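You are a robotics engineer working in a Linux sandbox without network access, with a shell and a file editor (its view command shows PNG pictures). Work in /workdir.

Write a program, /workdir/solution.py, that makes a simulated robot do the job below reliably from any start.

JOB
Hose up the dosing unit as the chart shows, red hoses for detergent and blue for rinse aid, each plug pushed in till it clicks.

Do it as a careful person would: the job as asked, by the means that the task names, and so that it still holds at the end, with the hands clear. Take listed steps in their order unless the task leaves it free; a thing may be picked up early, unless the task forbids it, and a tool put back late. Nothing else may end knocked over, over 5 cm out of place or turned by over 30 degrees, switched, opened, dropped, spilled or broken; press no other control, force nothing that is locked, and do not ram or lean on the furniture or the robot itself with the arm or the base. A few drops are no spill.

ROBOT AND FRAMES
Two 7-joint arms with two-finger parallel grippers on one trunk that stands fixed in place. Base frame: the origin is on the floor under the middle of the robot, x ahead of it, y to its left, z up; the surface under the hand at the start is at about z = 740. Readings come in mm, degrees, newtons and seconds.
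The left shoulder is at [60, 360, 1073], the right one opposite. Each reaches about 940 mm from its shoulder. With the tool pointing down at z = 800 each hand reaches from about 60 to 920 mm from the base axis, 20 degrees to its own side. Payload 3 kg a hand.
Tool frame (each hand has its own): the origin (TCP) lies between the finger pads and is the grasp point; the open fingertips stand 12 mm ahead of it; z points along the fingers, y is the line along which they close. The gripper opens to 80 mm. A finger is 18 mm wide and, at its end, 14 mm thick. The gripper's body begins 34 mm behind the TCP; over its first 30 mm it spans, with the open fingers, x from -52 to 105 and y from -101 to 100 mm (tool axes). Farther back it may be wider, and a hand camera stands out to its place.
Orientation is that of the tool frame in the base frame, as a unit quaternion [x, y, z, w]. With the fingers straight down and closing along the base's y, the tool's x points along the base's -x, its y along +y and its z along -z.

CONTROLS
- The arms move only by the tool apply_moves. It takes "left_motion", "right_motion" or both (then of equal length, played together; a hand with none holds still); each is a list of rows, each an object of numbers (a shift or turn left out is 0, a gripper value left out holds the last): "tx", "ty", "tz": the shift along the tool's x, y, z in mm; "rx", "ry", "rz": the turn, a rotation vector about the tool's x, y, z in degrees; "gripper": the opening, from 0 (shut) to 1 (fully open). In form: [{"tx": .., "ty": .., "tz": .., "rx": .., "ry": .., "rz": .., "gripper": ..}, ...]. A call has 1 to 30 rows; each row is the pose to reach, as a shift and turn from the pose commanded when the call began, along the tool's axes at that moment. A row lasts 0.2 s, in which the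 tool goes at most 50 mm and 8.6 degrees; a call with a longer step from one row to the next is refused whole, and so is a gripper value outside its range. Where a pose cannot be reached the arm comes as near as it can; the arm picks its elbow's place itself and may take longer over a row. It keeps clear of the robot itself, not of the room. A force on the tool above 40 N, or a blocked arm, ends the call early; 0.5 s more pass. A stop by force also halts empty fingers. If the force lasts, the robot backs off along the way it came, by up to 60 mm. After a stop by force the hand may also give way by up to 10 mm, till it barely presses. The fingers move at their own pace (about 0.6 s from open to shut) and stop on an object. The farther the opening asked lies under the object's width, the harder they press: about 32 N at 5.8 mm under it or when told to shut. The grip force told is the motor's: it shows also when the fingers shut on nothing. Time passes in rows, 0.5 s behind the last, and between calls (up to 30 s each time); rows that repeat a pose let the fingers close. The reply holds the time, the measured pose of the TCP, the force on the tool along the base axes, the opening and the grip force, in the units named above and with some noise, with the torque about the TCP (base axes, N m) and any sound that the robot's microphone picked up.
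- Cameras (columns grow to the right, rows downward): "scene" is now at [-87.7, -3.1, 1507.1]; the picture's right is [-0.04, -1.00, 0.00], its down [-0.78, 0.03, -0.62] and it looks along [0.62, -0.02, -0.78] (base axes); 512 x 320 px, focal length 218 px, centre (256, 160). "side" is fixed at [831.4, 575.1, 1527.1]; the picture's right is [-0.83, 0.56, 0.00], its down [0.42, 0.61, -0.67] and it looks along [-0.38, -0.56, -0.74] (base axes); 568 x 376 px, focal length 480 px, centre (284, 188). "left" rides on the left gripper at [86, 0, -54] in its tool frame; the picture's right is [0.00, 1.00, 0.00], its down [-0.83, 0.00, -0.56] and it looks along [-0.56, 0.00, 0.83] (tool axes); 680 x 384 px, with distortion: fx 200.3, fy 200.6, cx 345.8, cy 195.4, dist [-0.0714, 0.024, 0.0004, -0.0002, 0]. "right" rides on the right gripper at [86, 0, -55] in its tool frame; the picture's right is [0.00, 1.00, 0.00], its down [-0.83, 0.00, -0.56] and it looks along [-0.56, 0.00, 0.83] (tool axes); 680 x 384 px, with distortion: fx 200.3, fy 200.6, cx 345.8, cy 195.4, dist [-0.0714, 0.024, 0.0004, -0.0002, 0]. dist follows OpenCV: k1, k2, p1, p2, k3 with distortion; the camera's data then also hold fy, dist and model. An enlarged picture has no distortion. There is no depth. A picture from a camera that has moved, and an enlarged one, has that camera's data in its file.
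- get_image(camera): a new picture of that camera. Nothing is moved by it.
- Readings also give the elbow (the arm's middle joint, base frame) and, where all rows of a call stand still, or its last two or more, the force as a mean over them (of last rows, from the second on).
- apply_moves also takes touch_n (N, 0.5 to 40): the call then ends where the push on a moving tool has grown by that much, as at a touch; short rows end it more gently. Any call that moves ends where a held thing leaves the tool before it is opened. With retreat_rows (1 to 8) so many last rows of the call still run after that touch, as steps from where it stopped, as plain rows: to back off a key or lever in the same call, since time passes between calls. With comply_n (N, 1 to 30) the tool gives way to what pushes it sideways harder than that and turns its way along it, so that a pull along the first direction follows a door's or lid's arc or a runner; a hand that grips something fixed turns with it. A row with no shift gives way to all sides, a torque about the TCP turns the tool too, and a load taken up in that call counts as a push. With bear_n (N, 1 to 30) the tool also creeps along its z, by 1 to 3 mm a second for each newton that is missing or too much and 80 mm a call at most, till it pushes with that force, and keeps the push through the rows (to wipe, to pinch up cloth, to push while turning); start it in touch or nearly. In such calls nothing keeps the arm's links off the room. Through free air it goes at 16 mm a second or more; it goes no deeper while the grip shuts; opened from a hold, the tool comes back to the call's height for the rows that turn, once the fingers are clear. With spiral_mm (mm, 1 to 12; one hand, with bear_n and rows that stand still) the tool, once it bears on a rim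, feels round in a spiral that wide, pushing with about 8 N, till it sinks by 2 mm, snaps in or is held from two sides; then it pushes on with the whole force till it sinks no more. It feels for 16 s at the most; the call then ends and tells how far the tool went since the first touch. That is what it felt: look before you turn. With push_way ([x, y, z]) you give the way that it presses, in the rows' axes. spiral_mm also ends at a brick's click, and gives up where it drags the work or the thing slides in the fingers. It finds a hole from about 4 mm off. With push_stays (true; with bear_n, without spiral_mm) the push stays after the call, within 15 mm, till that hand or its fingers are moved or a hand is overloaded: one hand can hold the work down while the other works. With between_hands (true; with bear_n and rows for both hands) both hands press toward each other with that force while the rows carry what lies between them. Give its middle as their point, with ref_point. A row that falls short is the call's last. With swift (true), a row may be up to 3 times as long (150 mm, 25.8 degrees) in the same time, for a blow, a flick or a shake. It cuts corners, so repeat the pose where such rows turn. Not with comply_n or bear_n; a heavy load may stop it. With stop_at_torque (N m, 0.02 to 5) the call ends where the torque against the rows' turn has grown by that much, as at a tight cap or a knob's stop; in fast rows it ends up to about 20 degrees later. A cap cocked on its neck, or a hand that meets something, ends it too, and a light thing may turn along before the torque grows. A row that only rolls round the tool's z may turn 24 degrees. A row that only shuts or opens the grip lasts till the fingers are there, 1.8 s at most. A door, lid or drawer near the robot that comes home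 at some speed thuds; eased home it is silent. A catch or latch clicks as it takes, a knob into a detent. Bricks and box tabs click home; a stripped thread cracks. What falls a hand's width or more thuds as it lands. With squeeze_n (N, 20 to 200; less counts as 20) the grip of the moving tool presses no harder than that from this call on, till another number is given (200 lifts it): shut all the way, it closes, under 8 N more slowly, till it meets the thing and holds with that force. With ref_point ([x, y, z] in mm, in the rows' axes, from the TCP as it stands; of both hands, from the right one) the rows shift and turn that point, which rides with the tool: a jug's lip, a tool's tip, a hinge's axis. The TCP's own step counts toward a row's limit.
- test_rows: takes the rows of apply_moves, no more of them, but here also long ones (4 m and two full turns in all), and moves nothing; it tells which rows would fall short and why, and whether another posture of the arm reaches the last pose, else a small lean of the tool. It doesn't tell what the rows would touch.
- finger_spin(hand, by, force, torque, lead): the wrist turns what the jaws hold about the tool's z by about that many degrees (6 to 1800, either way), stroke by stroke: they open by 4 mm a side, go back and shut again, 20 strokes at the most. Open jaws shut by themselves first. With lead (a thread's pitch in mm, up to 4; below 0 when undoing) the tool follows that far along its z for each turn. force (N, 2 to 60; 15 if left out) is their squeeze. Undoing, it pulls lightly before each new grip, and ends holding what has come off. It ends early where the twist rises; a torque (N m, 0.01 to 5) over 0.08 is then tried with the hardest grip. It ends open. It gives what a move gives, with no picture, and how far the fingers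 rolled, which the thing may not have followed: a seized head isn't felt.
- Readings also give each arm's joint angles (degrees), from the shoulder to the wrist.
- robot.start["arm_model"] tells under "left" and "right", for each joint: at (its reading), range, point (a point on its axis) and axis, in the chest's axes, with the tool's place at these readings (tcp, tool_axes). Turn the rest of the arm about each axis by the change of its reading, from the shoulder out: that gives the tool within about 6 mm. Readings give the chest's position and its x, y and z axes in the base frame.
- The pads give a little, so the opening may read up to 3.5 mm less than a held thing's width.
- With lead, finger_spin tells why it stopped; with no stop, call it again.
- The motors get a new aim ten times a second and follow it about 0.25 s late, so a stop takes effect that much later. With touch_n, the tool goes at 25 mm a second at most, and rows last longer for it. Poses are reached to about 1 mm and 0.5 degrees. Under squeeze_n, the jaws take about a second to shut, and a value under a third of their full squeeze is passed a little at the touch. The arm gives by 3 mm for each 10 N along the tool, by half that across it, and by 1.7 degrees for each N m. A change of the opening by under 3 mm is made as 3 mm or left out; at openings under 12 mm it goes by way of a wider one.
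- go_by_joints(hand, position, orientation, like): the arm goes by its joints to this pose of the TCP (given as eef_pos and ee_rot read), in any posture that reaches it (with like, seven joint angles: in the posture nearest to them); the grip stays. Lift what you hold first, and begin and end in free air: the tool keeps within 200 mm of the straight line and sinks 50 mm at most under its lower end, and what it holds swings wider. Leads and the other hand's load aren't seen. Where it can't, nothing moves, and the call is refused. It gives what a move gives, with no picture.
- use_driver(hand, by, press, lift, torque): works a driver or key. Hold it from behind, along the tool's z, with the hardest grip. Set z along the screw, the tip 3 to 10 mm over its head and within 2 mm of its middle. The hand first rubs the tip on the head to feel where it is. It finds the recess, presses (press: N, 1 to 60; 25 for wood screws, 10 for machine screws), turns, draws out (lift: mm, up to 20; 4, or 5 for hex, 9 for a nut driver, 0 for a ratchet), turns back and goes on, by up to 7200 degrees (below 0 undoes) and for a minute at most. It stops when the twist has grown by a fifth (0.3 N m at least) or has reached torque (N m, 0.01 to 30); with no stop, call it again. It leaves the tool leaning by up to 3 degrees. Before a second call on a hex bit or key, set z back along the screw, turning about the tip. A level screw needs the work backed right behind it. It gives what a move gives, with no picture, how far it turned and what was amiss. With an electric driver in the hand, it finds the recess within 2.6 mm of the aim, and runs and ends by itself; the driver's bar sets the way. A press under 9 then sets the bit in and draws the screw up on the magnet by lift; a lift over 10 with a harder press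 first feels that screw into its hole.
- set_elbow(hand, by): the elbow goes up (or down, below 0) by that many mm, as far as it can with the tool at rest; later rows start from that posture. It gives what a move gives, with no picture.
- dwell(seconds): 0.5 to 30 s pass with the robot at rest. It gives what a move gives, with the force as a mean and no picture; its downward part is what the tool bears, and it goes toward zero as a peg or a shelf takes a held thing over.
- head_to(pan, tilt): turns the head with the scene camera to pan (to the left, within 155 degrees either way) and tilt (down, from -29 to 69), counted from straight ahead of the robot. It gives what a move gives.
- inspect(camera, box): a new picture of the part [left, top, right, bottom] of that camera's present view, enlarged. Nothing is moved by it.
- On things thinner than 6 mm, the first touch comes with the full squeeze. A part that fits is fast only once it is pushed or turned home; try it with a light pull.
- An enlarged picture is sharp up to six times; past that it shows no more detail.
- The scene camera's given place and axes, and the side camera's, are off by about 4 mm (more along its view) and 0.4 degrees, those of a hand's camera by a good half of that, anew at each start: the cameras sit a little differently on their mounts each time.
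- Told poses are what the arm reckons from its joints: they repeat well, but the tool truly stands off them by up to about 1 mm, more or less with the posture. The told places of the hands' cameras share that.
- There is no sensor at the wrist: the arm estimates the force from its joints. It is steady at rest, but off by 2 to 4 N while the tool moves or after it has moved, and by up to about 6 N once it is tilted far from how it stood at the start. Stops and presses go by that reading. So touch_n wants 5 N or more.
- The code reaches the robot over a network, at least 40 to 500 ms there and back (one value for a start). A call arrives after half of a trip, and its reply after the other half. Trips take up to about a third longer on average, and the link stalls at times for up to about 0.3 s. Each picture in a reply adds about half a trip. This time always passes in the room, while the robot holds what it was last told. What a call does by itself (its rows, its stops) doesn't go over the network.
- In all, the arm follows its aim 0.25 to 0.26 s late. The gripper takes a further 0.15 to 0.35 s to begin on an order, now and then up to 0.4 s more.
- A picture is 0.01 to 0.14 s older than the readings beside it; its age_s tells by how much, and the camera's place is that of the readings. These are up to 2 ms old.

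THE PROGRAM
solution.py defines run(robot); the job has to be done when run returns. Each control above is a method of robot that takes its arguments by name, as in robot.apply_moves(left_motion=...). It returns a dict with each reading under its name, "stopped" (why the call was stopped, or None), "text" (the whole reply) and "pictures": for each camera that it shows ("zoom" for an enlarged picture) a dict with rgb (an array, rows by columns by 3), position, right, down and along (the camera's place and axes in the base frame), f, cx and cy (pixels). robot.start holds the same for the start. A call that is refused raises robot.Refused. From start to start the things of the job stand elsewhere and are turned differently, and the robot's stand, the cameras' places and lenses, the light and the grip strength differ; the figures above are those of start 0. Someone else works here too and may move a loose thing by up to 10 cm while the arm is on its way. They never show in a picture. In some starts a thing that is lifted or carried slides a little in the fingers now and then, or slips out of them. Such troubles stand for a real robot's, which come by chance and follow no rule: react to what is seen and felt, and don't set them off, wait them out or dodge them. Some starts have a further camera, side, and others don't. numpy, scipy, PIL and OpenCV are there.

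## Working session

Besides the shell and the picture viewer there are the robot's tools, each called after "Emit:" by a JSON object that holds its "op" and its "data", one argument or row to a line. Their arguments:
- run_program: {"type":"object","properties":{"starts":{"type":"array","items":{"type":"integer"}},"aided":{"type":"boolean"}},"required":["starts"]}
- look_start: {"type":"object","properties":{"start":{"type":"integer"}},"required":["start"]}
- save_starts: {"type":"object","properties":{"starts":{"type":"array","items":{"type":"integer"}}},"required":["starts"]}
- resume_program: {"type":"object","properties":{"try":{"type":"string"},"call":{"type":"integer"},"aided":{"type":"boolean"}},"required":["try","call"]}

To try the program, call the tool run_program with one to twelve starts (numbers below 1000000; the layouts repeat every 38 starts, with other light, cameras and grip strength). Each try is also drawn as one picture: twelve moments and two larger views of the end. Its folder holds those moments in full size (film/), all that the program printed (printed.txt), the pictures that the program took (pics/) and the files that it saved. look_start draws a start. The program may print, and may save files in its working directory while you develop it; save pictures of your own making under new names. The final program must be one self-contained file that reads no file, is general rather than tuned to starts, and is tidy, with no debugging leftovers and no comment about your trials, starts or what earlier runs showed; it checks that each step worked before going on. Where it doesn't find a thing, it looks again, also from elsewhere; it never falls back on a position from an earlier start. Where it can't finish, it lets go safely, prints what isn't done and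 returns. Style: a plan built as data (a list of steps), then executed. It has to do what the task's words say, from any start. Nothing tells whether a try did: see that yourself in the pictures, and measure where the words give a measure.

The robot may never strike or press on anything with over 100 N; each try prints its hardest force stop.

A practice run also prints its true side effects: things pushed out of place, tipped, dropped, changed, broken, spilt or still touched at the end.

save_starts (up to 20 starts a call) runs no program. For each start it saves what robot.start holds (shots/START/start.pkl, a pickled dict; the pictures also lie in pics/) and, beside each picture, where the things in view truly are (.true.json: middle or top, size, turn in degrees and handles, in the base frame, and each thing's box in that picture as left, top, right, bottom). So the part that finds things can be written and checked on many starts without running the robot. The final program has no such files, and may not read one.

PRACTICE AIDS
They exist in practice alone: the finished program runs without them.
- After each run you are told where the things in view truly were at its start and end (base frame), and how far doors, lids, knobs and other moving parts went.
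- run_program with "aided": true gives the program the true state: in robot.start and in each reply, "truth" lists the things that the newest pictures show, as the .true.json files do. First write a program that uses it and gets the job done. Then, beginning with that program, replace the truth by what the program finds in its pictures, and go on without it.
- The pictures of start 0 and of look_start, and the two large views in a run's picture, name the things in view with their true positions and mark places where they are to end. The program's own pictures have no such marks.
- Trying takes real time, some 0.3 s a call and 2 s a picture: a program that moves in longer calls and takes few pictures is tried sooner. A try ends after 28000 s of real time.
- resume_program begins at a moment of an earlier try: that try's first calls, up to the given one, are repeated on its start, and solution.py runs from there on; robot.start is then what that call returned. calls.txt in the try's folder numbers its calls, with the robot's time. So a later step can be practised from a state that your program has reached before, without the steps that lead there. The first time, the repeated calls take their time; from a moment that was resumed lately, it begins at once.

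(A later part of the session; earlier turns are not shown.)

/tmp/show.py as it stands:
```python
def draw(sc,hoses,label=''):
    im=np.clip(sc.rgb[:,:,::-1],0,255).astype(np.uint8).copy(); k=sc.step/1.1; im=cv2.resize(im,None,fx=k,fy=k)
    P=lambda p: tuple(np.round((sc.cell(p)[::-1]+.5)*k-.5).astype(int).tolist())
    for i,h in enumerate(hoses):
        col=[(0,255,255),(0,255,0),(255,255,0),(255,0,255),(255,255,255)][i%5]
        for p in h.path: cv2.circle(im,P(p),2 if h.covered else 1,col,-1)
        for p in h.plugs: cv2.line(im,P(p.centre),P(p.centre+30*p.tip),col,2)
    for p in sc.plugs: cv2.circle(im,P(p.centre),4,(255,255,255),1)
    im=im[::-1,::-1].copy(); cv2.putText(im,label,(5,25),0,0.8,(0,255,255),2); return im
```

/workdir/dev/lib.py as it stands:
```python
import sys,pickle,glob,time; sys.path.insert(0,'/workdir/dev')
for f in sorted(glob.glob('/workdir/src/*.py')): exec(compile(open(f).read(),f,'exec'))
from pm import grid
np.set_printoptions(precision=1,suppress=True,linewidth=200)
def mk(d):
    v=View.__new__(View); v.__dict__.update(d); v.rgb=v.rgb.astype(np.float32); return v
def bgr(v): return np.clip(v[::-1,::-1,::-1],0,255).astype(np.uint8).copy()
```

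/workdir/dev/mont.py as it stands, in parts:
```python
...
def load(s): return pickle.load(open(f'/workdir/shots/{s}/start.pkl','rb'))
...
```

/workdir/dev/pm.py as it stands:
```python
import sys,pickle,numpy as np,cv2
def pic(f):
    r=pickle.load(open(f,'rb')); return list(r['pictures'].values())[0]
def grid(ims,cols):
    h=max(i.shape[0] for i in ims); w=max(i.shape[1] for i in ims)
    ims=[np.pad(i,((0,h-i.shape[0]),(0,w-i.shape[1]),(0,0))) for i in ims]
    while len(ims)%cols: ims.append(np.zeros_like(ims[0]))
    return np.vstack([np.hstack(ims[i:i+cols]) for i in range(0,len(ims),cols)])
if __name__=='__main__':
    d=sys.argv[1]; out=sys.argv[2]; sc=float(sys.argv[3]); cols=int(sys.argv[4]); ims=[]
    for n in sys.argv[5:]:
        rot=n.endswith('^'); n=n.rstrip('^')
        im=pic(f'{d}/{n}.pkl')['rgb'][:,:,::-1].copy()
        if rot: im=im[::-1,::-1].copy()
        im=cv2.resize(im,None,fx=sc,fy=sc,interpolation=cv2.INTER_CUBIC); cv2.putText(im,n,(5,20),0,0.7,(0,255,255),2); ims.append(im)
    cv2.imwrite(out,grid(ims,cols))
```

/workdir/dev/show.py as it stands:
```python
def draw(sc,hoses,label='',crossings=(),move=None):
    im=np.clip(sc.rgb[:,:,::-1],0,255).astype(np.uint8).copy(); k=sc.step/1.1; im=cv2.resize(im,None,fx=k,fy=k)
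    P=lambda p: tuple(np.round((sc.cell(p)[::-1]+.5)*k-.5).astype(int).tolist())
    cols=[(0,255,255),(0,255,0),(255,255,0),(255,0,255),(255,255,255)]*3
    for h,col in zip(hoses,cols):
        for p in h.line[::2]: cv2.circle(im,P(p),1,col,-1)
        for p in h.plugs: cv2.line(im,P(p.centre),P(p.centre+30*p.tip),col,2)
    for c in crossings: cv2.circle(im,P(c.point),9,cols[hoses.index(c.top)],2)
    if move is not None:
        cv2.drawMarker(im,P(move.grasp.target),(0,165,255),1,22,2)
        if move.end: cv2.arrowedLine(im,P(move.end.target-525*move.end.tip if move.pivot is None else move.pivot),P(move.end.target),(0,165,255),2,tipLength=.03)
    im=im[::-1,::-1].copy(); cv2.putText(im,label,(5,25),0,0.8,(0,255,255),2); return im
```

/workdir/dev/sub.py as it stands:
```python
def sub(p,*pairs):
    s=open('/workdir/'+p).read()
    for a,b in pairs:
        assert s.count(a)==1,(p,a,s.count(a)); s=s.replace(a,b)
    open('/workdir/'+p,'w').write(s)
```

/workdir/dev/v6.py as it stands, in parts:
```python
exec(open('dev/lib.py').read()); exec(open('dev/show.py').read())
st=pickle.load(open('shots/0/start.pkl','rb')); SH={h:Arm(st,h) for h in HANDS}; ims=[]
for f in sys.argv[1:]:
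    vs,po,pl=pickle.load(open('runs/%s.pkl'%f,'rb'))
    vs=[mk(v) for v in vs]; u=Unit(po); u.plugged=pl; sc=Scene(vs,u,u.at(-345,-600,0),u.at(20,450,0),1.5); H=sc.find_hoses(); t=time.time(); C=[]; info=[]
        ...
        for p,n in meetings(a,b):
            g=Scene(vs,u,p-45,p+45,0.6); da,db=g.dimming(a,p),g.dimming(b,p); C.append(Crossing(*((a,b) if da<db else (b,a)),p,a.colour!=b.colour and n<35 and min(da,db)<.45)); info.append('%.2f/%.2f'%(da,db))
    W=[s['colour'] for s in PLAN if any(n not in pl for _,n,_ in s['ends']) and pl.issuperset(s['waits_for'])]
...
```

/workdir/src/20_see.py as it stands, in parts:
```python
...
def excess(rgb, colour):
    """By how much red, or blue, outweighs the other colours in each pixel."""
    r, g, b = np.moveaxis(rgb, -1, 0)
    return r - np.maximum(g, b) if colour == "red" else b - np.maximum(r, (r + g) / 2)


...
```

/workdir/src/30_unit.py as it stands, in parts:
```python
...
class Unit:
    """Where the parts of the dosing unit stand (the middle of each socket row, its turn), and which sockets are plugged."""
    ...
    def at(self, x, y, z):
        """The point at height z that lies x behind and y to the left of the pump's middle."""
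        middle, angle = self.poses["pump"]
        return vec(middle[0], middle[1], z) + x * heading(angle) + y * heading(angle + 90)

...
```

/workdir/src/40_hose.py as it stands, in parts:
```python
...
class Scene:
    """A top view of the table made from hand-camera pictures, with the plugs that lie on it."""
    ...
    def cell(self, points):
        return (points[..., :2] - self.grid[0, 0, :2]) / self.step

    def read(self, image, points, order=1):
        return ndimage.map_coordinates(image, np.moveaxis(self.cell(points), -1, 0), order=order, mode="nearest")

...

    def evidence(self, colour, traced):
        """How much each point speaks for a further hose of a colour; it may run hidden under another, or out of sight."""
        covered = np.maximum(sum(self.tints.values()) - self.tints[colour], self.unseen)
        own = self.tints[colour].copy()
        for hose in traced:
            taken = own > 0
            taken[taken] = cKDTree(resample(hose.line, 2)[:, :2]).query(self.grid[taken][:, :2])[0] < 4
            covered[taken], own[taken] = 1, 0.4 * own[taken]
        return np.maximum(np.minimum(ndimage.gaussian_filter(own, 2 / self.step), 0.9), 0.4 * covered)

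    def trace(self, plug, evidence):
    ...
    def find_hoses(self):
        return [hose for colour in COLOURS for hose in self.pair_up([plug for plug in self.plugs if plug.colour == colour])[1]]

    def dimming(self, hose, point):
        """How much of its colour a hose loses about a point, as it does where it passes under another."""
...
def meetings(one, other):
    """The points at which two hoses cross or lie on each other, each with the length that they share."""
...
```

View /workdir/view/a.png

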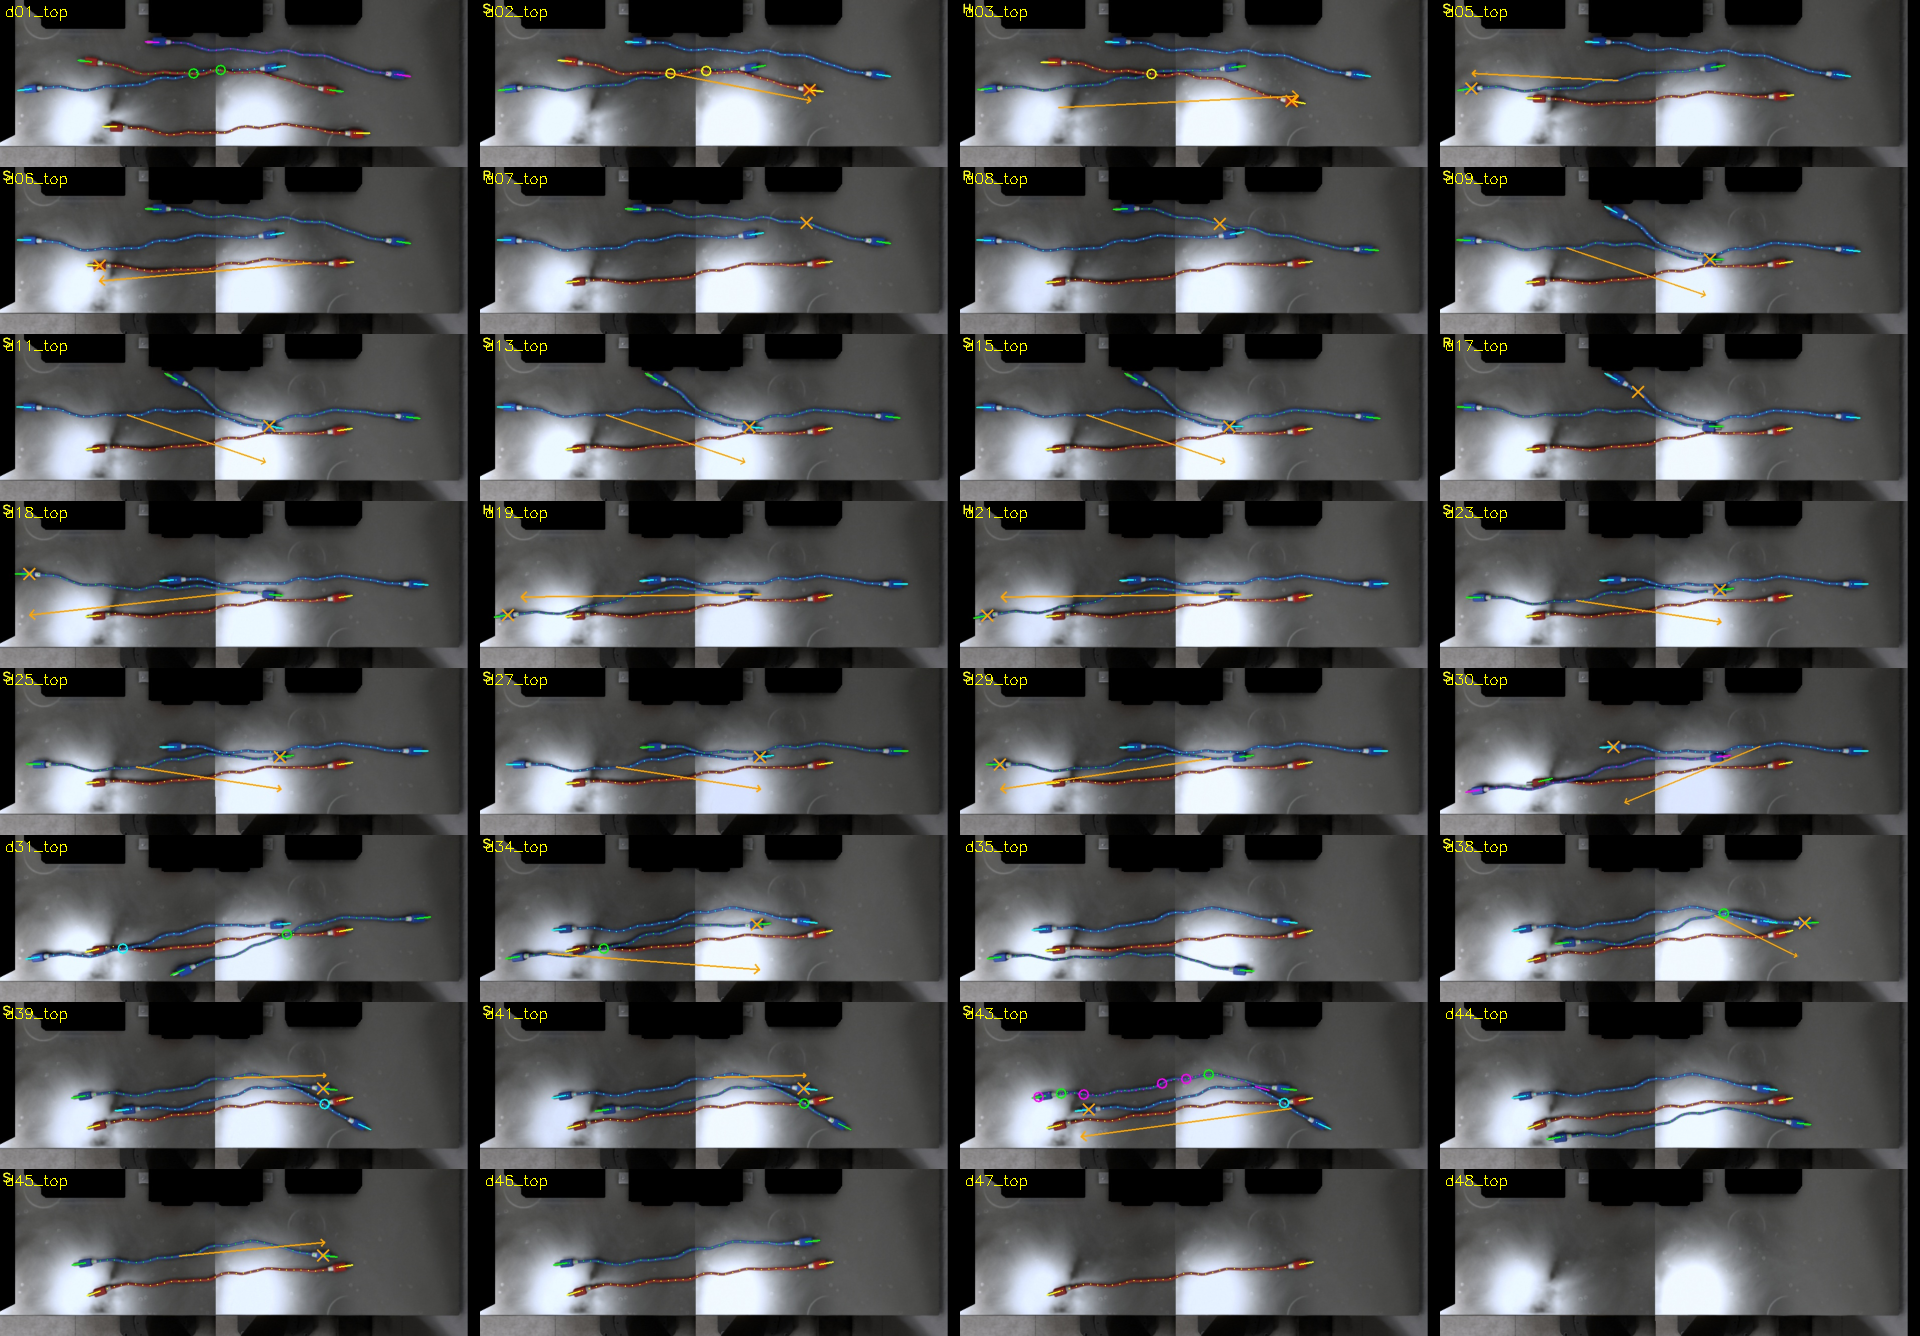

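```bash
cd /workdir && ls runs/024_start144/pics | grep -v json | sed -n 1,200p | tr '\n' ' ' | cut -c1-1200; echo; grep -n "grip\|Trying\|trouble" runs/024_start127/log.txt | cut -c1-150 | head -30
```

```text
000_left.png 000_right.png 000_scene.png 000_side.png 002_zoom.png 003_zoom.png 006_zoom.png 007_zoom.png 008_zoom.png 009_zoom.png 012_zoom.png 013_zoom.png 014_zoom.png 015_zoom.png 017_zoom.png 019_zoom.png 020_zoom.png 021_zoom.png 025_zoom.png 026_zoom.png 027_zoom.png 028_zoom.png 036_zoom.png 047_zoom.png 057_zoom.png 058_zoom.png 065_zoom.png 078_zoom.png 085_zoom.png 091_zoom.png 109_zoom.png 110_zoom.png 111_zoom.png 113_zoom.png 121_zoom.png 133_zoom.png 134_zoom.png 135_zoom.png 142_zoom.png 166_zoom.png 167_zoom.png 168_zoom.png 169_zoom.png 175_zoom.png 197_zoom.png 198_zoom.png 199_zoom.png 207_zoom.png 233_zoom.png 234_zoom.png 241_zoom.png 253_zoom.png 254_zoom.png 255_zoom.png 257_zoom.png 263_zoom.png 285_zoom.png 286_zoom.png 287_zoom.png 293_zoom.png 313_zoom.png 322_zoom.png 324_zoom.png 330_zoom.png 351_zoom.png 352_zoom.png 359_zoom.png 367_zoom.png 376_zoom.png 377_zoom.png 383_zoom.png 395_zoom.png 400_zoom.png 416_zoom.png 417_zoom.png 424_zoom.png 441_zoom.png 453_zoom.png 454_zoom.png 460_zoom.png 468_zoom.png 477_zoom.png 478_zoom.png 483_zoom.png 493_zoom.png 499_zoom.png 513_zoom.png 514_zoom.png 517_zoom.png 518_zoom.png 524_zoom.png 525_zoom.png 52

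38:   grip right [43.1  8.7  7.6]
40:   grip left [40.3 10.2  8.2]
45:   grip left [40.7  9.9  8.7]
58:   grip right [43.4 10.4  8.5]
63:   grip right [42.9  9.7  8.5]
756:   grip bad [21.9  7.8 14.7]
843:   grip left [44.5  9.   6.9]
845:   grip bad [35.9 10.4  9.3]
1036:   grip left [45.7 10.4  6.9]
1038:   grip right [43.   9.9  7.7]
1046:   grip right [43.   9.2  8.3]
1059:   grip left [45.6 10.4  6.2]
1065:   grip left [45.8 10.1  7.2]
1146:   grip right [43.3 10.2  8.1]
1148:   grip left [43.4 10.1  6.9]
1153:   grip left [44.4 10.1  7.4]
1166:   grip right [43.1 10.4  7.7]
1171:   grip right [43.1 10.3  8.4]
1217:   grip left [43.9 10.2  7.6]
1219:   grip right [43.5  9.5  7. ]
1224:   grip right [43.6  9.7  7.5]
1237:   grip left [43.7  9.9  7.5]
1242:   grip left [42.8 10.7  7.9]
```

```bash
cd /workdir && python - <<'E'
import cv2,sys; sys.path.insert(0,'dev')
from pm import grid
ims=[]
for n in (111,135,168,169,199,255,257,287):
    im=cv2.imread('runs/024_start144/pics/%03d_zoom.png'%n); h,w=im.shape[:2]
    im=cv2.convertScaleAbs(cv2.resize(im,(900,int(900*h/w))),alpha=1.6); cv2.putText(im,str(n),(5,25),0,.8,(0,255,255),2); ims.append(im)
cv2.imwrite('view/a.png',grid(ims,2))
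E
sed -n 738,757p runs/024_start127/log.txt | cut -c1-200; sed -n 828,846p runs/024_start127/log.txt | cut -c1-200
```

```text
   corrected [1.  0.5 0. ] [-0.4  0.9  0. ]
  #606 894s apply l [277.6  58.7 816.5] q[ 36  24  20 130 -15  70   1] g29.0 F[0 0 0]  
  #607 897s apply l [277.9  59.  778.1] q[ 37  30  18 128 -17  67   3] g29.0 F[0 0 0] ['touch_n'] 
  #608 899s apply l [278.2  59.5 756.3] q[ 38  33  17 127 -18  65   4] g29.0 F[ 1  0 -1] ['touch_n'] 
  #609 900s apply l [278.2  59.5 756.3] q[ 38  33  17 127 -18  65   4] g16.1 F[ 1  0 -1]  
take right (array([ 386.1, -442.5,  748.5]), array([ 0.1, -1. ,  0. ]), 17, (43, 0, 1, 10, 0, 0))
  #610 902s go_by r [ 392.2 -406.3 1002.7] q[ -4 -26   9 156 -25  62 -50] g80.1 F[-1 -1  0]  
  #611 904s go_by r [ 406.1 -432.5  926.2] q[  7 -14  -4 161 -62  51 -43] g80.1 F[ 0 -1  1]  
  #612 905s apply r [ 392.1 -424.9  826.2] q[  6   4  -4 159 -76  44 -22] g80.1 F[ 0 -1  1]  
look_closely right (array([ 386.1, -442.5,  748.5]), array([ 0.1, -1. ,  0. ]), 17, (43, 0, 1, 10, 0, 0))
   corrected [0.  3.2 0. ] [ 0.1 -1.   0. ]
  #614 907s apply r [ 385.2 -428.9  816.1] q[  6   6  -4 159 -76  44 -20] g28.6 F[ 1 -2  1]  
  #615 910s apply r [ 385.9 -428.9  779.4] q[  6  15  -4 156 -81  42 -12] g28.6 F[ 0 -2  1] ['touch_n'] 
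  #616 912s apply r [ 385.9 -429.   756. ] q[  6  20  -5 153 -84  41  -8] g28.6 F[ 0 -1  1] ['touch_n'] 
  #617 913s apply r [ 385.8 -429.1  756. ] q[  6  20  -5 153 -84  41  -8] g16.1 F[ 1 -1  1]  
  #618 914s apply l [278.6  54.9 781.2] q[ 37  30  18 128 -17  68   3] g16.1 F[ 0  0 -2] r [ 385.6 -424.6  781.2] q[  6  14  -4 156 -80  42 -13] g16.1 F[ 0 -1  0]  
  #619 915s apply l [278.4  46.  826. ] q[ 37  24  20 127 -14  73   1] g17.2 F[ 0  0 -1] r [ 385.5 -416.1  825.9] q[  7   4  -2 160 -72  45 -22] g16.1 F[ 0 -1  0]  
  #620 918s apply l [399.7  71.8 980.7] q[ 26 -10  14 144   3  45 -52] g15.6 F[0 0 0] r [ 399.7 -266.3  981. ] q[ 25 -27 -11 160  -6  47 -69] g16.1 F[ 0 -1  0]  
   grip bad [21.9  7.8 14.7]
recover
  #680 1006s apply l [302.9 369.4 756.3] q[ 14  17   0 162 -69  43   0] g29.3 F[1 0 0] ['touch_n'] 
  #681 1007s apply l [303.  369.6 756.3] q[ 14  16   0 162 -69  42  -1] g16.1 F[ 1  0 -1]  
take right (array([ 272.5, -143.4,  748.5]), array([-0.1, -1. ,  0. ]), 17, (43, 0, 1, 10, 0, 0))
  #682 1009s go_by r [ 325.8 -256.9 1003.3] q[ 10 -24  18 151  -5  79 -34] g80.1 F[ 0 -2  0]  
  #683 1011s go_by r [ 273.2 -133.4  926.4] q[ 34  -2  23 145 -18  77 -17] g80.1 F[ 0 -1  0]  
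  #684 1012s apply r [ 273.7 -132.9  826.3] q[ 33  13  21 145 -26  64  -6] g80.1 F[ 0 -2  0]  
look_closely right (array([ 272.5, -143.4,  748.5]), array([-0.1, -1. ,  0. ]), 17, (43, 0, 1, 10, 0, 0))
   corrected [0. 0. 0.] [-0.1 -1.   0. ]
  #686 1014s apply r [ 273.6 -133.4  816.3] q[ 33  15  21 145 -27  63  -6] g29.3 F[ 0 -2  1]  
  #687 1016s apply r [ 273.1 -133.3  779. ] q[ 37  21  17 143 -30  59  -3] g29.3 F[ 0 -2  1] ['touch_n'] 
  #688 1018s apply r [ 273.1 -133.2  756.3] q[ 37  26  16 142 -32  57  -1] g29.3 F[ 0 -1  1] ['touch_n'] 
  #689 1020s apply r [ 273.2 -133.3  756.3] q[ 37  26  16 142 -32  57  -1] g16.1 F[ 0 -2  0]  
  #690 1021s apply l [302.4 364.8 781.3] q[ 14  10   1 165 -63  44  -6] g16.1 F[ 0  0 -1] r [ 273.  -128.1  781.4] q[ 37  22  17 142 -30  60  -3] g16.1 F[ 0 -1 -1]  
  #691 1022s apply l [339.7 355.1 826.4] q[ 14   2   3 162 -54  50 -18] g16.1 F[ 0  1 -2] r [ 272.9 -119.8  826.6] q[ 36  14  20 143 -25  65  -7] g16.1 F[ 1 -1 -1]  
  #692 1025s apply l [400.2  71.8 979.9] q[ 31 -10   8 144   1  45 -50] g16.1 F[1 1 0] r [ 399.8 -267.   979.8] q[ 24 -27  -9 160  -6  46 -70] g16.1 F[ 0 -1 -1]  
   grip left [44.5  9.   6.9]
plug_in right BOILER 25
   grip bad [35.9 10.4  9.3]
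recover
```

View /workdir/view/a.png

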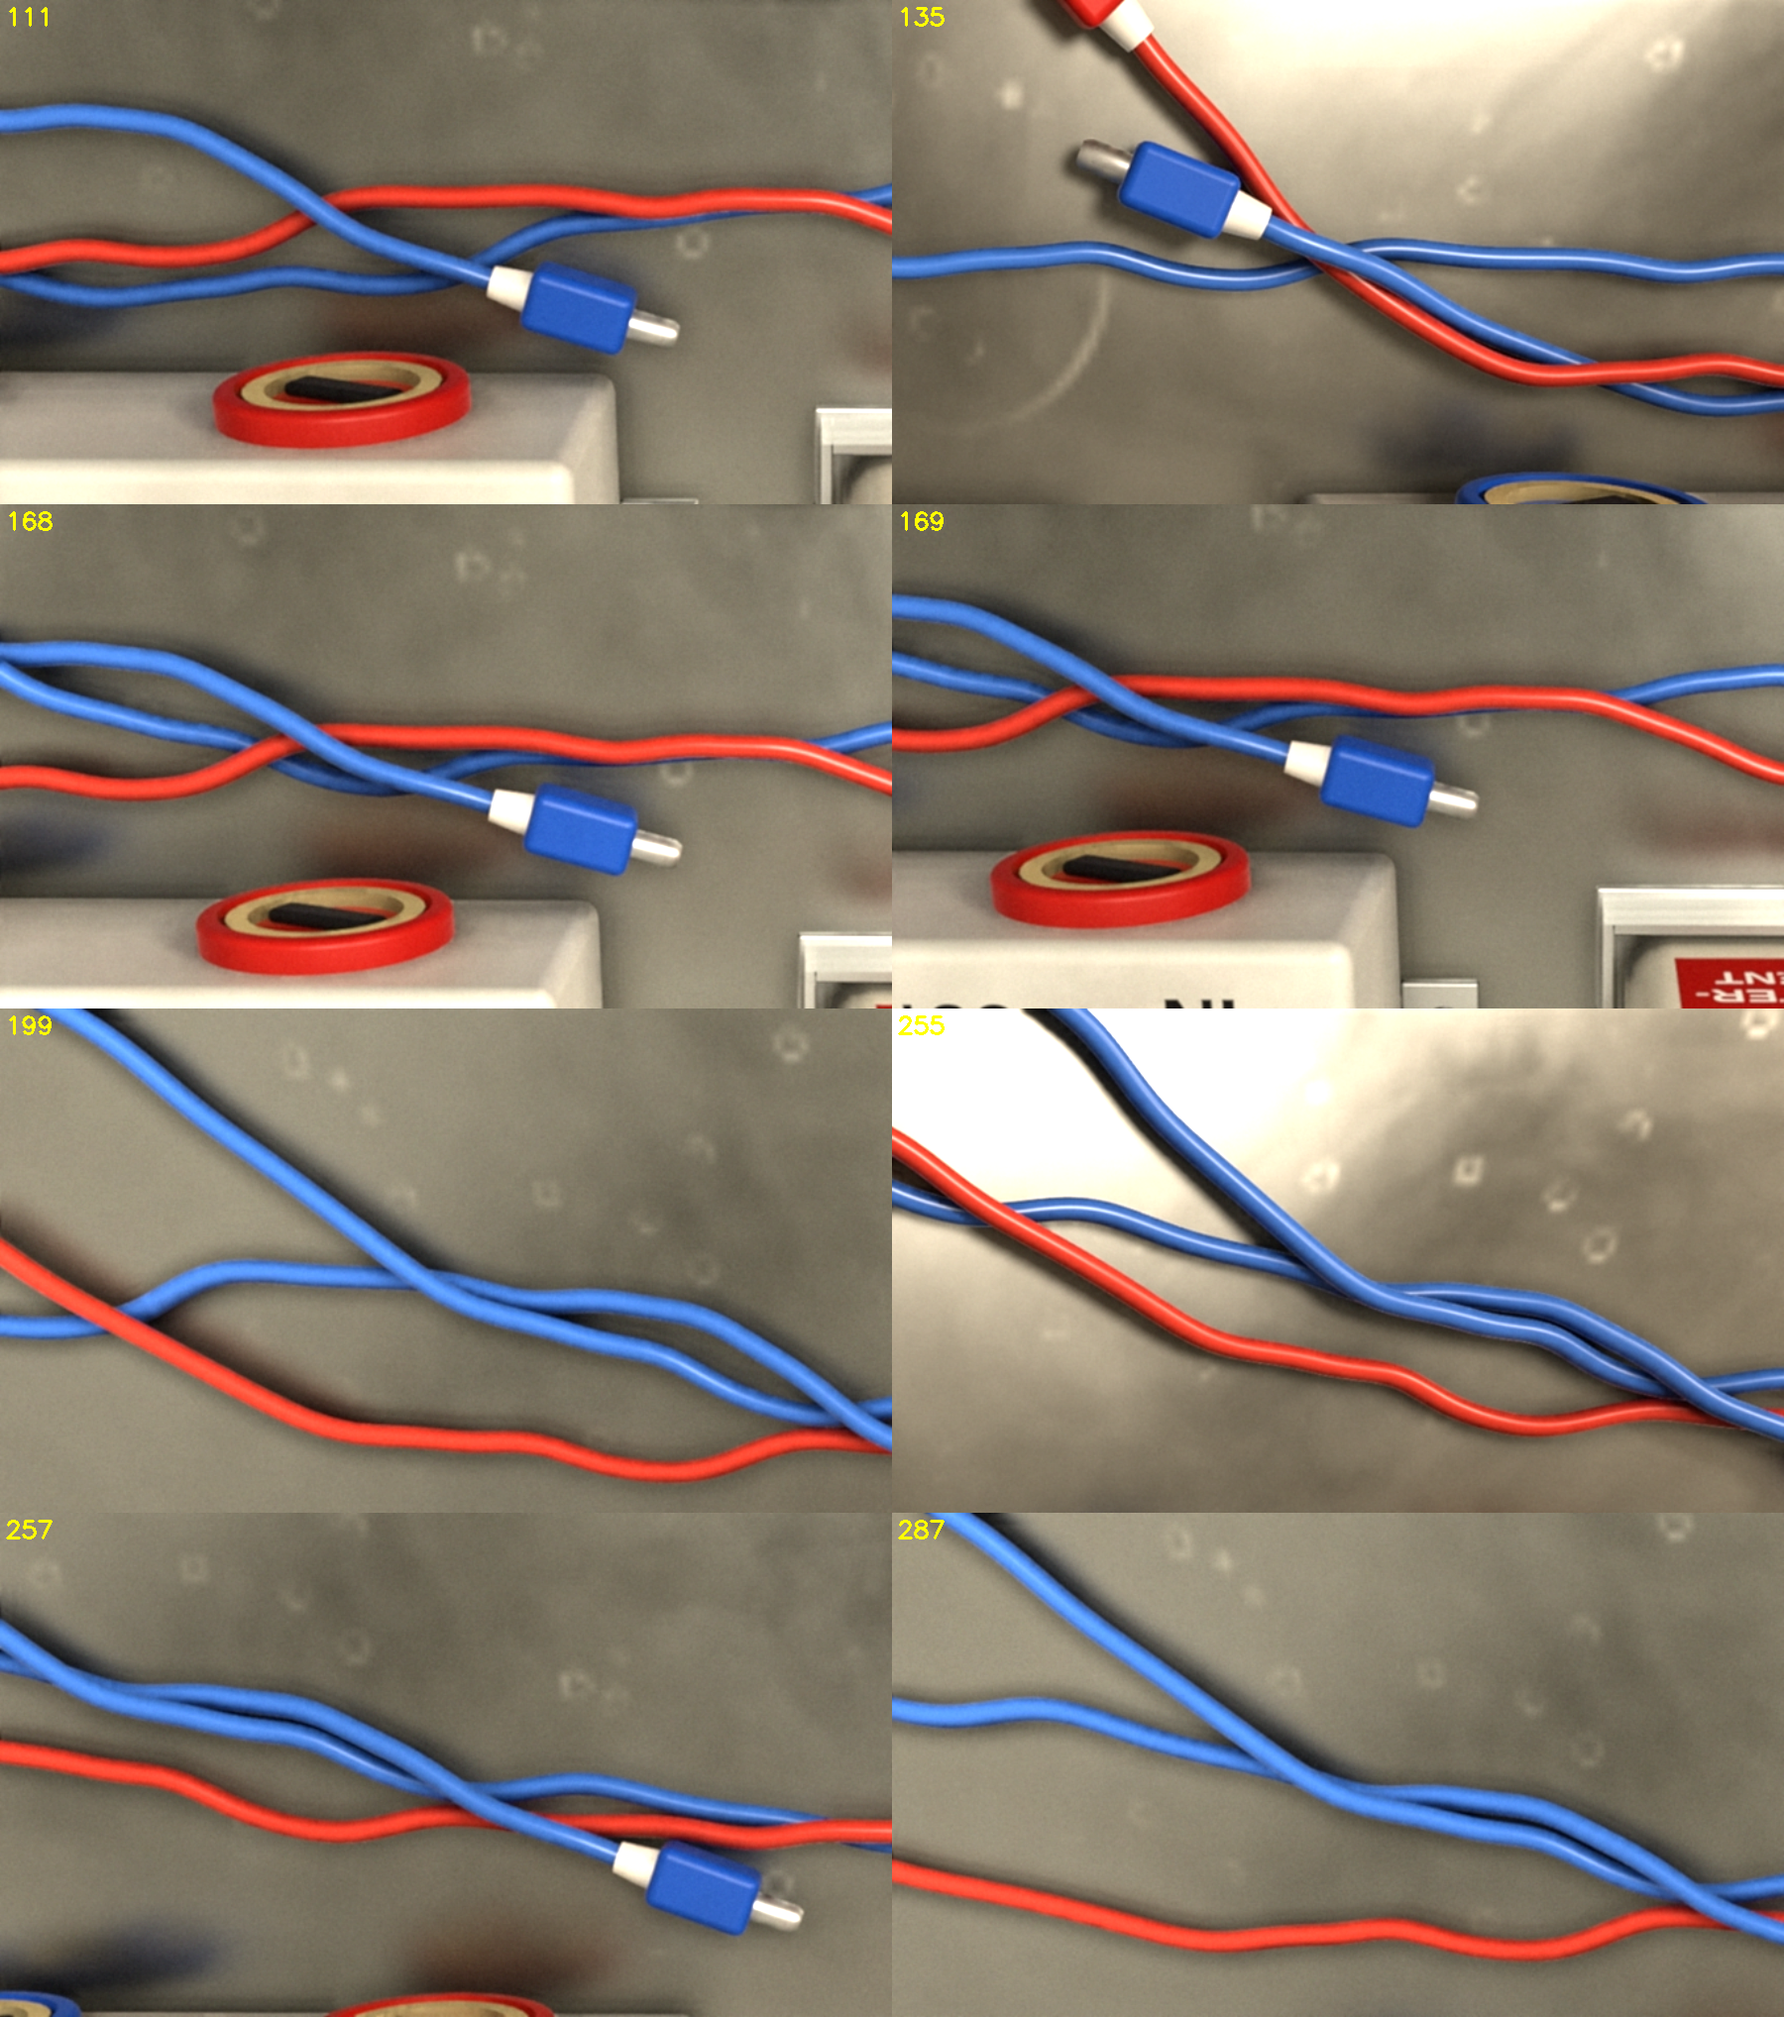

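```bash
cd /workdir && python dev/v6.py 024_start144/s05 024_start144/s06 024_start144/s07 024_start144/s08 024_start127/s09 024_start127/s23 && cat > dev/z2.py <<'E'
exec(open('dev/lib.py').read())
ims=[]
for f,y0,y1 in (('024_start144/s08',-100,220),('024_start144/s05',-100,220)):
    vs,po,pl=pickle.load(open('runs/%s.pkl'%f,'rb')); vs=[mk(v) for v in vs]; u=Unit(po); u.plugged=pl
    sc=Scene(vs,u,u.at(-345,-600,0),u.at(20,450,0),1.5); H=sc.find_hoses()
    lo,hi=u.at(-200,y0,0),u.at(-80,y1,0); st=(y1-y0)/900
    g=Scene(vs,u,lo,hi,st); a=bgr(g.rgb*1.4); b=a.copy()
    for h,c in zip(H,[(0,255,255),(0,255,0),(255,255,0),(255,0,255)]):
        for p in h.line: q=g.cell(p); cv2.circle(b,(int(a.shape[1]-1-q[1]),int(a.shape[0]-1-q[0])),3,c,1)
    e=np.maximum(excess(sc.rgb,'blue'),0); s=ndimage.gaussian_filter(e,1/1.5); r=s/(ndimage.maximum_filter(s,7)+5)
    show=lambda m:bgr(np.repeat(sc.read(m,g.grid)[...,None],3,2)*255)
    ims+=[b,show(sc.evidence('blue',())),show(r*sc.tints['blue']),show(np.clip(-ndimage.gaussian_laplace(e,1.2)/(ndimage.maximum_filter(s,7)+15)*5,0,1))]
cv2.imwrite('view/a.png',grid(ims,2))
E
python dev/z2.py
```

```text
024_start144/s05 3 ['blue', 'blue'] [0, 0, 0] ['0.04/2.04', '2.19/0.06', '0.05/77.66'] now 8.8 ['8.5S', '9.3R', '9.3R', '9.3R', '9.3R'] ('right', (0, 0, 1, 0, 0, 0))
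024_start144/s06 3 ['blue', 'blue'] [0, 0, 0] ['0.03/2.03', '2.28/0.06', '0.10/79.30', '0.12/0.09'] now 11.1 ['11.6R', '11.6R', '11.6R', '11.6R', '11.6R'] ('left', (15, 0))
024_start144/s07 3 ['blue', 'blue'] [0, 0, 0] ['0.04/2.01', '2.35/0.03', '0.07/78.35'] now 8.2 ['5.7S', '8.8R', '8.8R', '8.8R', '8.8R'] ('right', (0, 12, 1, 0, 0, 0))
024_start144/s08 3 ['blue', 'blue'] [0, 0, 0] ['2.34/0.03', '0.06/2.25', '0.10/0.09'] now 8.8 ['9.2R', '9.2R', '9.2R', '9.2R', '9.2R'] ('left', (15, 0))
024_start127/s09 3 ['blue', 'blue'] [1, 0, 0] [] now 1.7 ['1.3S', '2.3R', '2.3R', '2.4R', '2.4R'] ('right', (20, 0, 1, 0, 0, 0))
024_start127/s23 3 ['blue', 'blue'] [0, 0, 0] [] now 2.5 ['1.7S', '2.2H', '2.3S', '3.2S', '3.2S'] ('right', (0, 0, 1, 0, 6, 0))
```

View /workdir/view/a.png

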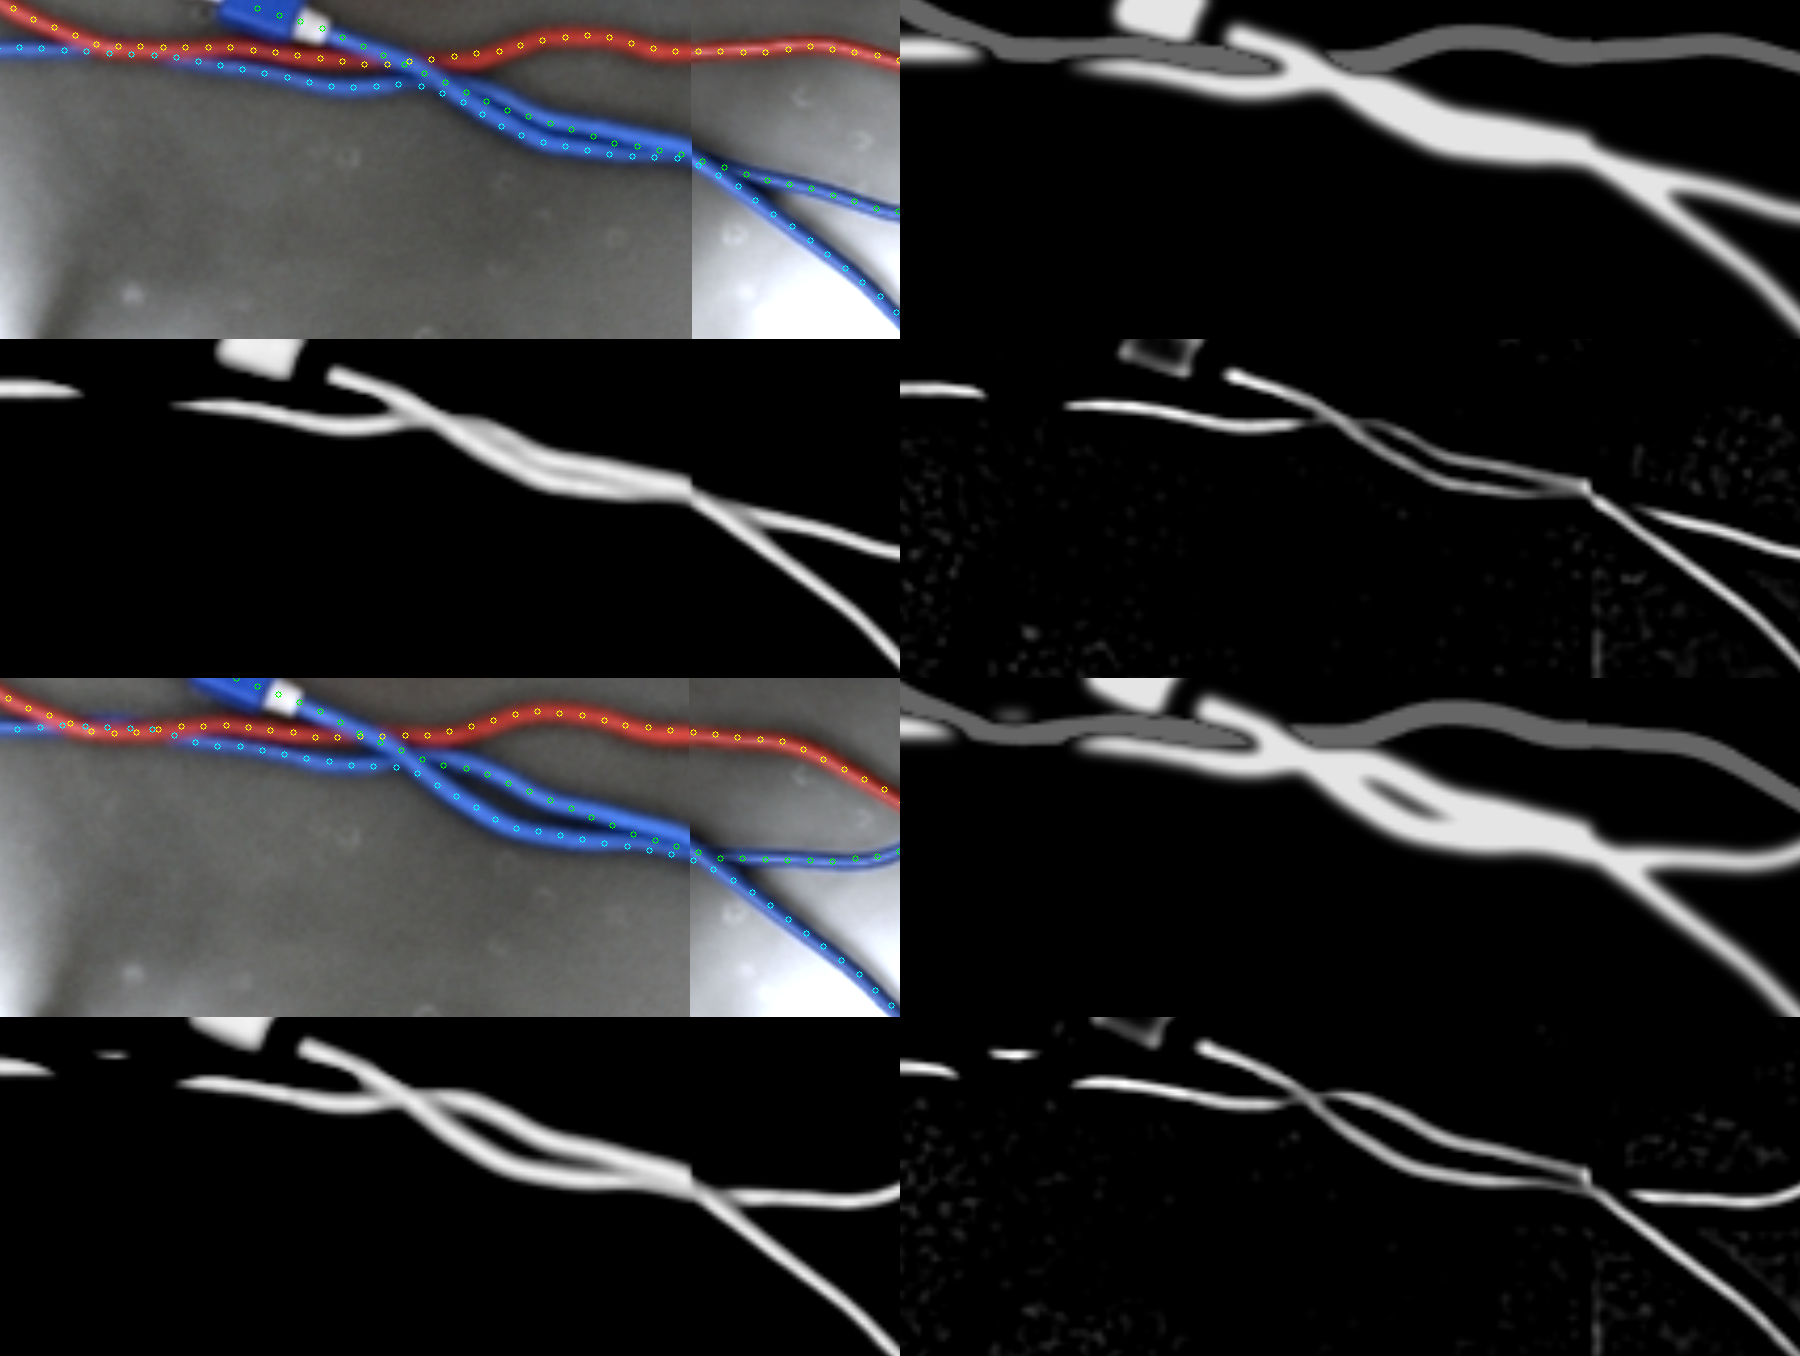

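```bash
cd /workdir && rm -rf /tmp/src_bak_024 && cp -r src /tmp/src_bak_024 && cat > dev/v8.py <<'E'
exec(open('dev/lib.py').read())
import glob, multiprocessing as mp
def one(f):
    vs,po,pl=pickle.load(open(f,'rb'))
    vs=[mk(v) for v in vs]; u=Unit(po); u.plugged=pl; sc=Scene(vs,u,u.at(-345,-600,0),u.at(20,450,0),1.5); H=sc.find_hoses()
    same=[(p,n) for a,b in itertools.combinations(H,2) if a.colour==b.colour for p,n in meetings(a,b)]
    near=[cKDTree(a.whole[:,:2]).query(b.whole[:,:2])[0].min() for a,b in itertools.combinations(H,2) if a.colour==b.colour]
    nm=sum(len(meetings(a,b)) for a,b in itertools.combinations(H,2) if a.colour!=b.colour)
    return f,[(h.colour,[p.centre for p in h.plugs],h.line) for h in H],same,min(near,default=99),nm
fs=sorted(glob.glob('runs/02[134]_*/s*.pkl'))
with mp.Pool(2) as P: R=P.map(one,fs,4)
pickle.dump(R,open(sys.argv[1],'wb')); print(len(R),sum(bool(r[2]) for r in R),sum(r[3]<9 for r in R))
E
time OMP_NUM_THREADS=1 timeout 570 python dev/v8.py dev/old.pkl
```

```text
369 19 32
real	1m20.588s
user	2m31.799s
sys	0m5.850s
```

```bash
cd /workdir && python - <<'E'
exec(open('dev/sub.py').read())
sub('src/40_hose.py',
('''        return np.maximum(np.minimum(ndimage.gaussian_filter(own, 2 / self.step), 0.9), 0.4 * covered)
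''','''        own = np.minimum(ndimage.gaussian_filter(own, 2 / self.step), 0.9) * (0.6 + 0.4 * np.clip(self.crest(colour), 0, 1))
        return np.maximum(own, 0.4 * covered)
'''),
('''    def evidence(self, colour, traced):''','''    def crest(self, colour):
        """About 1 along the middle of a hose of this colour, and below 0 in the shadow between two."""
        strength = np.maximum(excess(self.rgb, colour), 0)
        curvature = ndimage.gaussian_laplace(strength, 1.8 / self.step) / self.step ** 2
        return -16 * curvature / (ndimage.maximum_filter(strength, round(10 / self.step)) + 15)

    def evidence(self, colour, traced):'''),
('query(self.grid[taken][:, :2])[0] < 4','query(self.grid[taken][:, :2])[0] < 3.5'))
E
OMP_NUM_THREADS=1 timeout 570 python dev/v8.py dev/new.pkl; cat > dev/v9.py <<'E'
import pickle,numpy as np
from scipy.spatial import cKDTree
A,B=[pickle.load(open('dev/%s.pkl'%n,'rb')) for n in('old','new')]
key=lambda H:sorted((c,tuple(sorted(tuple(p[:2].round()) for p in P))) for c,P,_ in H)
for a,b in zip(A,B):
    d=key(a[1])!=key(b[1])
    if d or a[2] or b[2] or a[4]!=b[4]: print(a[0][5:-4],'PAIRING %s %s'%([len(h[1]) for h in a[1]],[len(h[1]) for h in b[1]]) if d else '',[n for p,n in a[2]],[n for p,n in b[2]],(a[4],b[4]) if a[4]!=b[4] else '')
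E
python dev/v9.py
```

```text
369 19 31
021_start50/s04  [12] [14] 
021_start51/s10  [11, 12] [14, 9] 
023_start106/s01  [7, 7] [7, 8] 
023_start106/s04  [6, 8] [6, 8] (5, 6)
023_start106/s05  [8, 7] [7, 7] 
023_start76/s06  [] [] (4, 3)
023_start76/s08  [] [] (3, 4)
023_start76/s09  [] [] (4, 3)
024_start114/s05  [] [] (4, 3)
024_start114/s07  [] [] (3, 2)
024_start127/s38  [12] [10] 
024_start127/s43  [31, 59, 70, 135, 48] [108, 26, 145, 61, 27] 
024_start144/s01  [9, 7] [7, 7] 
024_start144/s02  [6, 8] [] 
024_start144/s03  [9, 7] [] 
024_start144/s04  [15, 11] [12, 17] (6, 5)
024_start144/s05  [] [6] 
024_start144/s06  [13] [7] 
024_start144/s07  [] [16] 
024_start144/s08  [18] [15] 
024_start152/s01  [] [] (4, 3)
024_start152/s04  [] [] (4, 3)
024_start182/s01  [7, 8] [8, 6] 
024_start182/s02  [7, 9] [7, 6] 
024_start182/s05  [7, 7] [7, 8] 
024_start182/s06  [7, 7] [6, 7] (6, 5)
024_start182/s07  [8] [7] 
024_start182/s08  [8] [8] 
```

```bash
cd /workdir && cat > dev/z3.py <<'E'
exec(open('dev/lib.py').read())
ims=[]
for f in sys.argv[1:]:
    f,yc=f.split(':'); yc=float(yc)
    vs,po,pl=pickle.load(open('runs/%s.pkl'%f,'rb')); vs=[mk(v) for v in vs]; u=Unit(po); u.plugged=pl
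    sc=Scene(vs,u,u.at(-345,-600,0),u.at(20,450,0),1.5); H=sc.find_hoses()
    P=np.vstack([h.line for h in H])-u.at(0,0,0); xc=np.median(P[abs(P[:,1]-yc)<100,0])
    g=Scene(vs,u,u.at(xc-45,yc-180,0),u.at(xc+45,yc+180,0),.4); b=bgr(g.rgb*1.4); cols=[(0,255,255),(0,255,0),(255,255,255),(255,0,255),(0,128,255)]
    px=lambda p:(int(b.shape[1]-1-g.cell(p)[1]),int(b.shape[0]-1-g.cell(p)[0]))
    for h,c in zip(H,cols):
        for p in h.line: cv2.circle(b,px(p),2,c,-1)
    for a,c in itertools.combinations(H,2):
        for p,n in meetings(a,c):
            k=Scene(vs,u,p-45,p+45,0.6); da,dc=k.dimming(a,p),k.dimming(c,p); cv2.circle(b,px(p),16,cols[H.index(a if da<dc else c)],1)
            if a.colour==c.colour: cv2.putText(b,'%.2f/%.2f'%(min(da,dc),max(da,dc)),(px(p)[0]-30,px(p)[1]+40),0,.5,(255,255,255),1)
    cv2.putText(b,f,(5,215),0,.5,(0,255,255),1); ims.append(b)
cv2.imwrite('view/a.png',grid(ims,2))
E
python dev/z3.py 024_start144/s01:40 024_start144/s02:40 024_start144/s03:40 024_start144/s04:60 024_start144/s05:60 024_start144/s06:60 024_start144/s07:60 024_start144/s08:60 024_start182/s05:40 024_start182/s07:40
```

```text
(no output)
```

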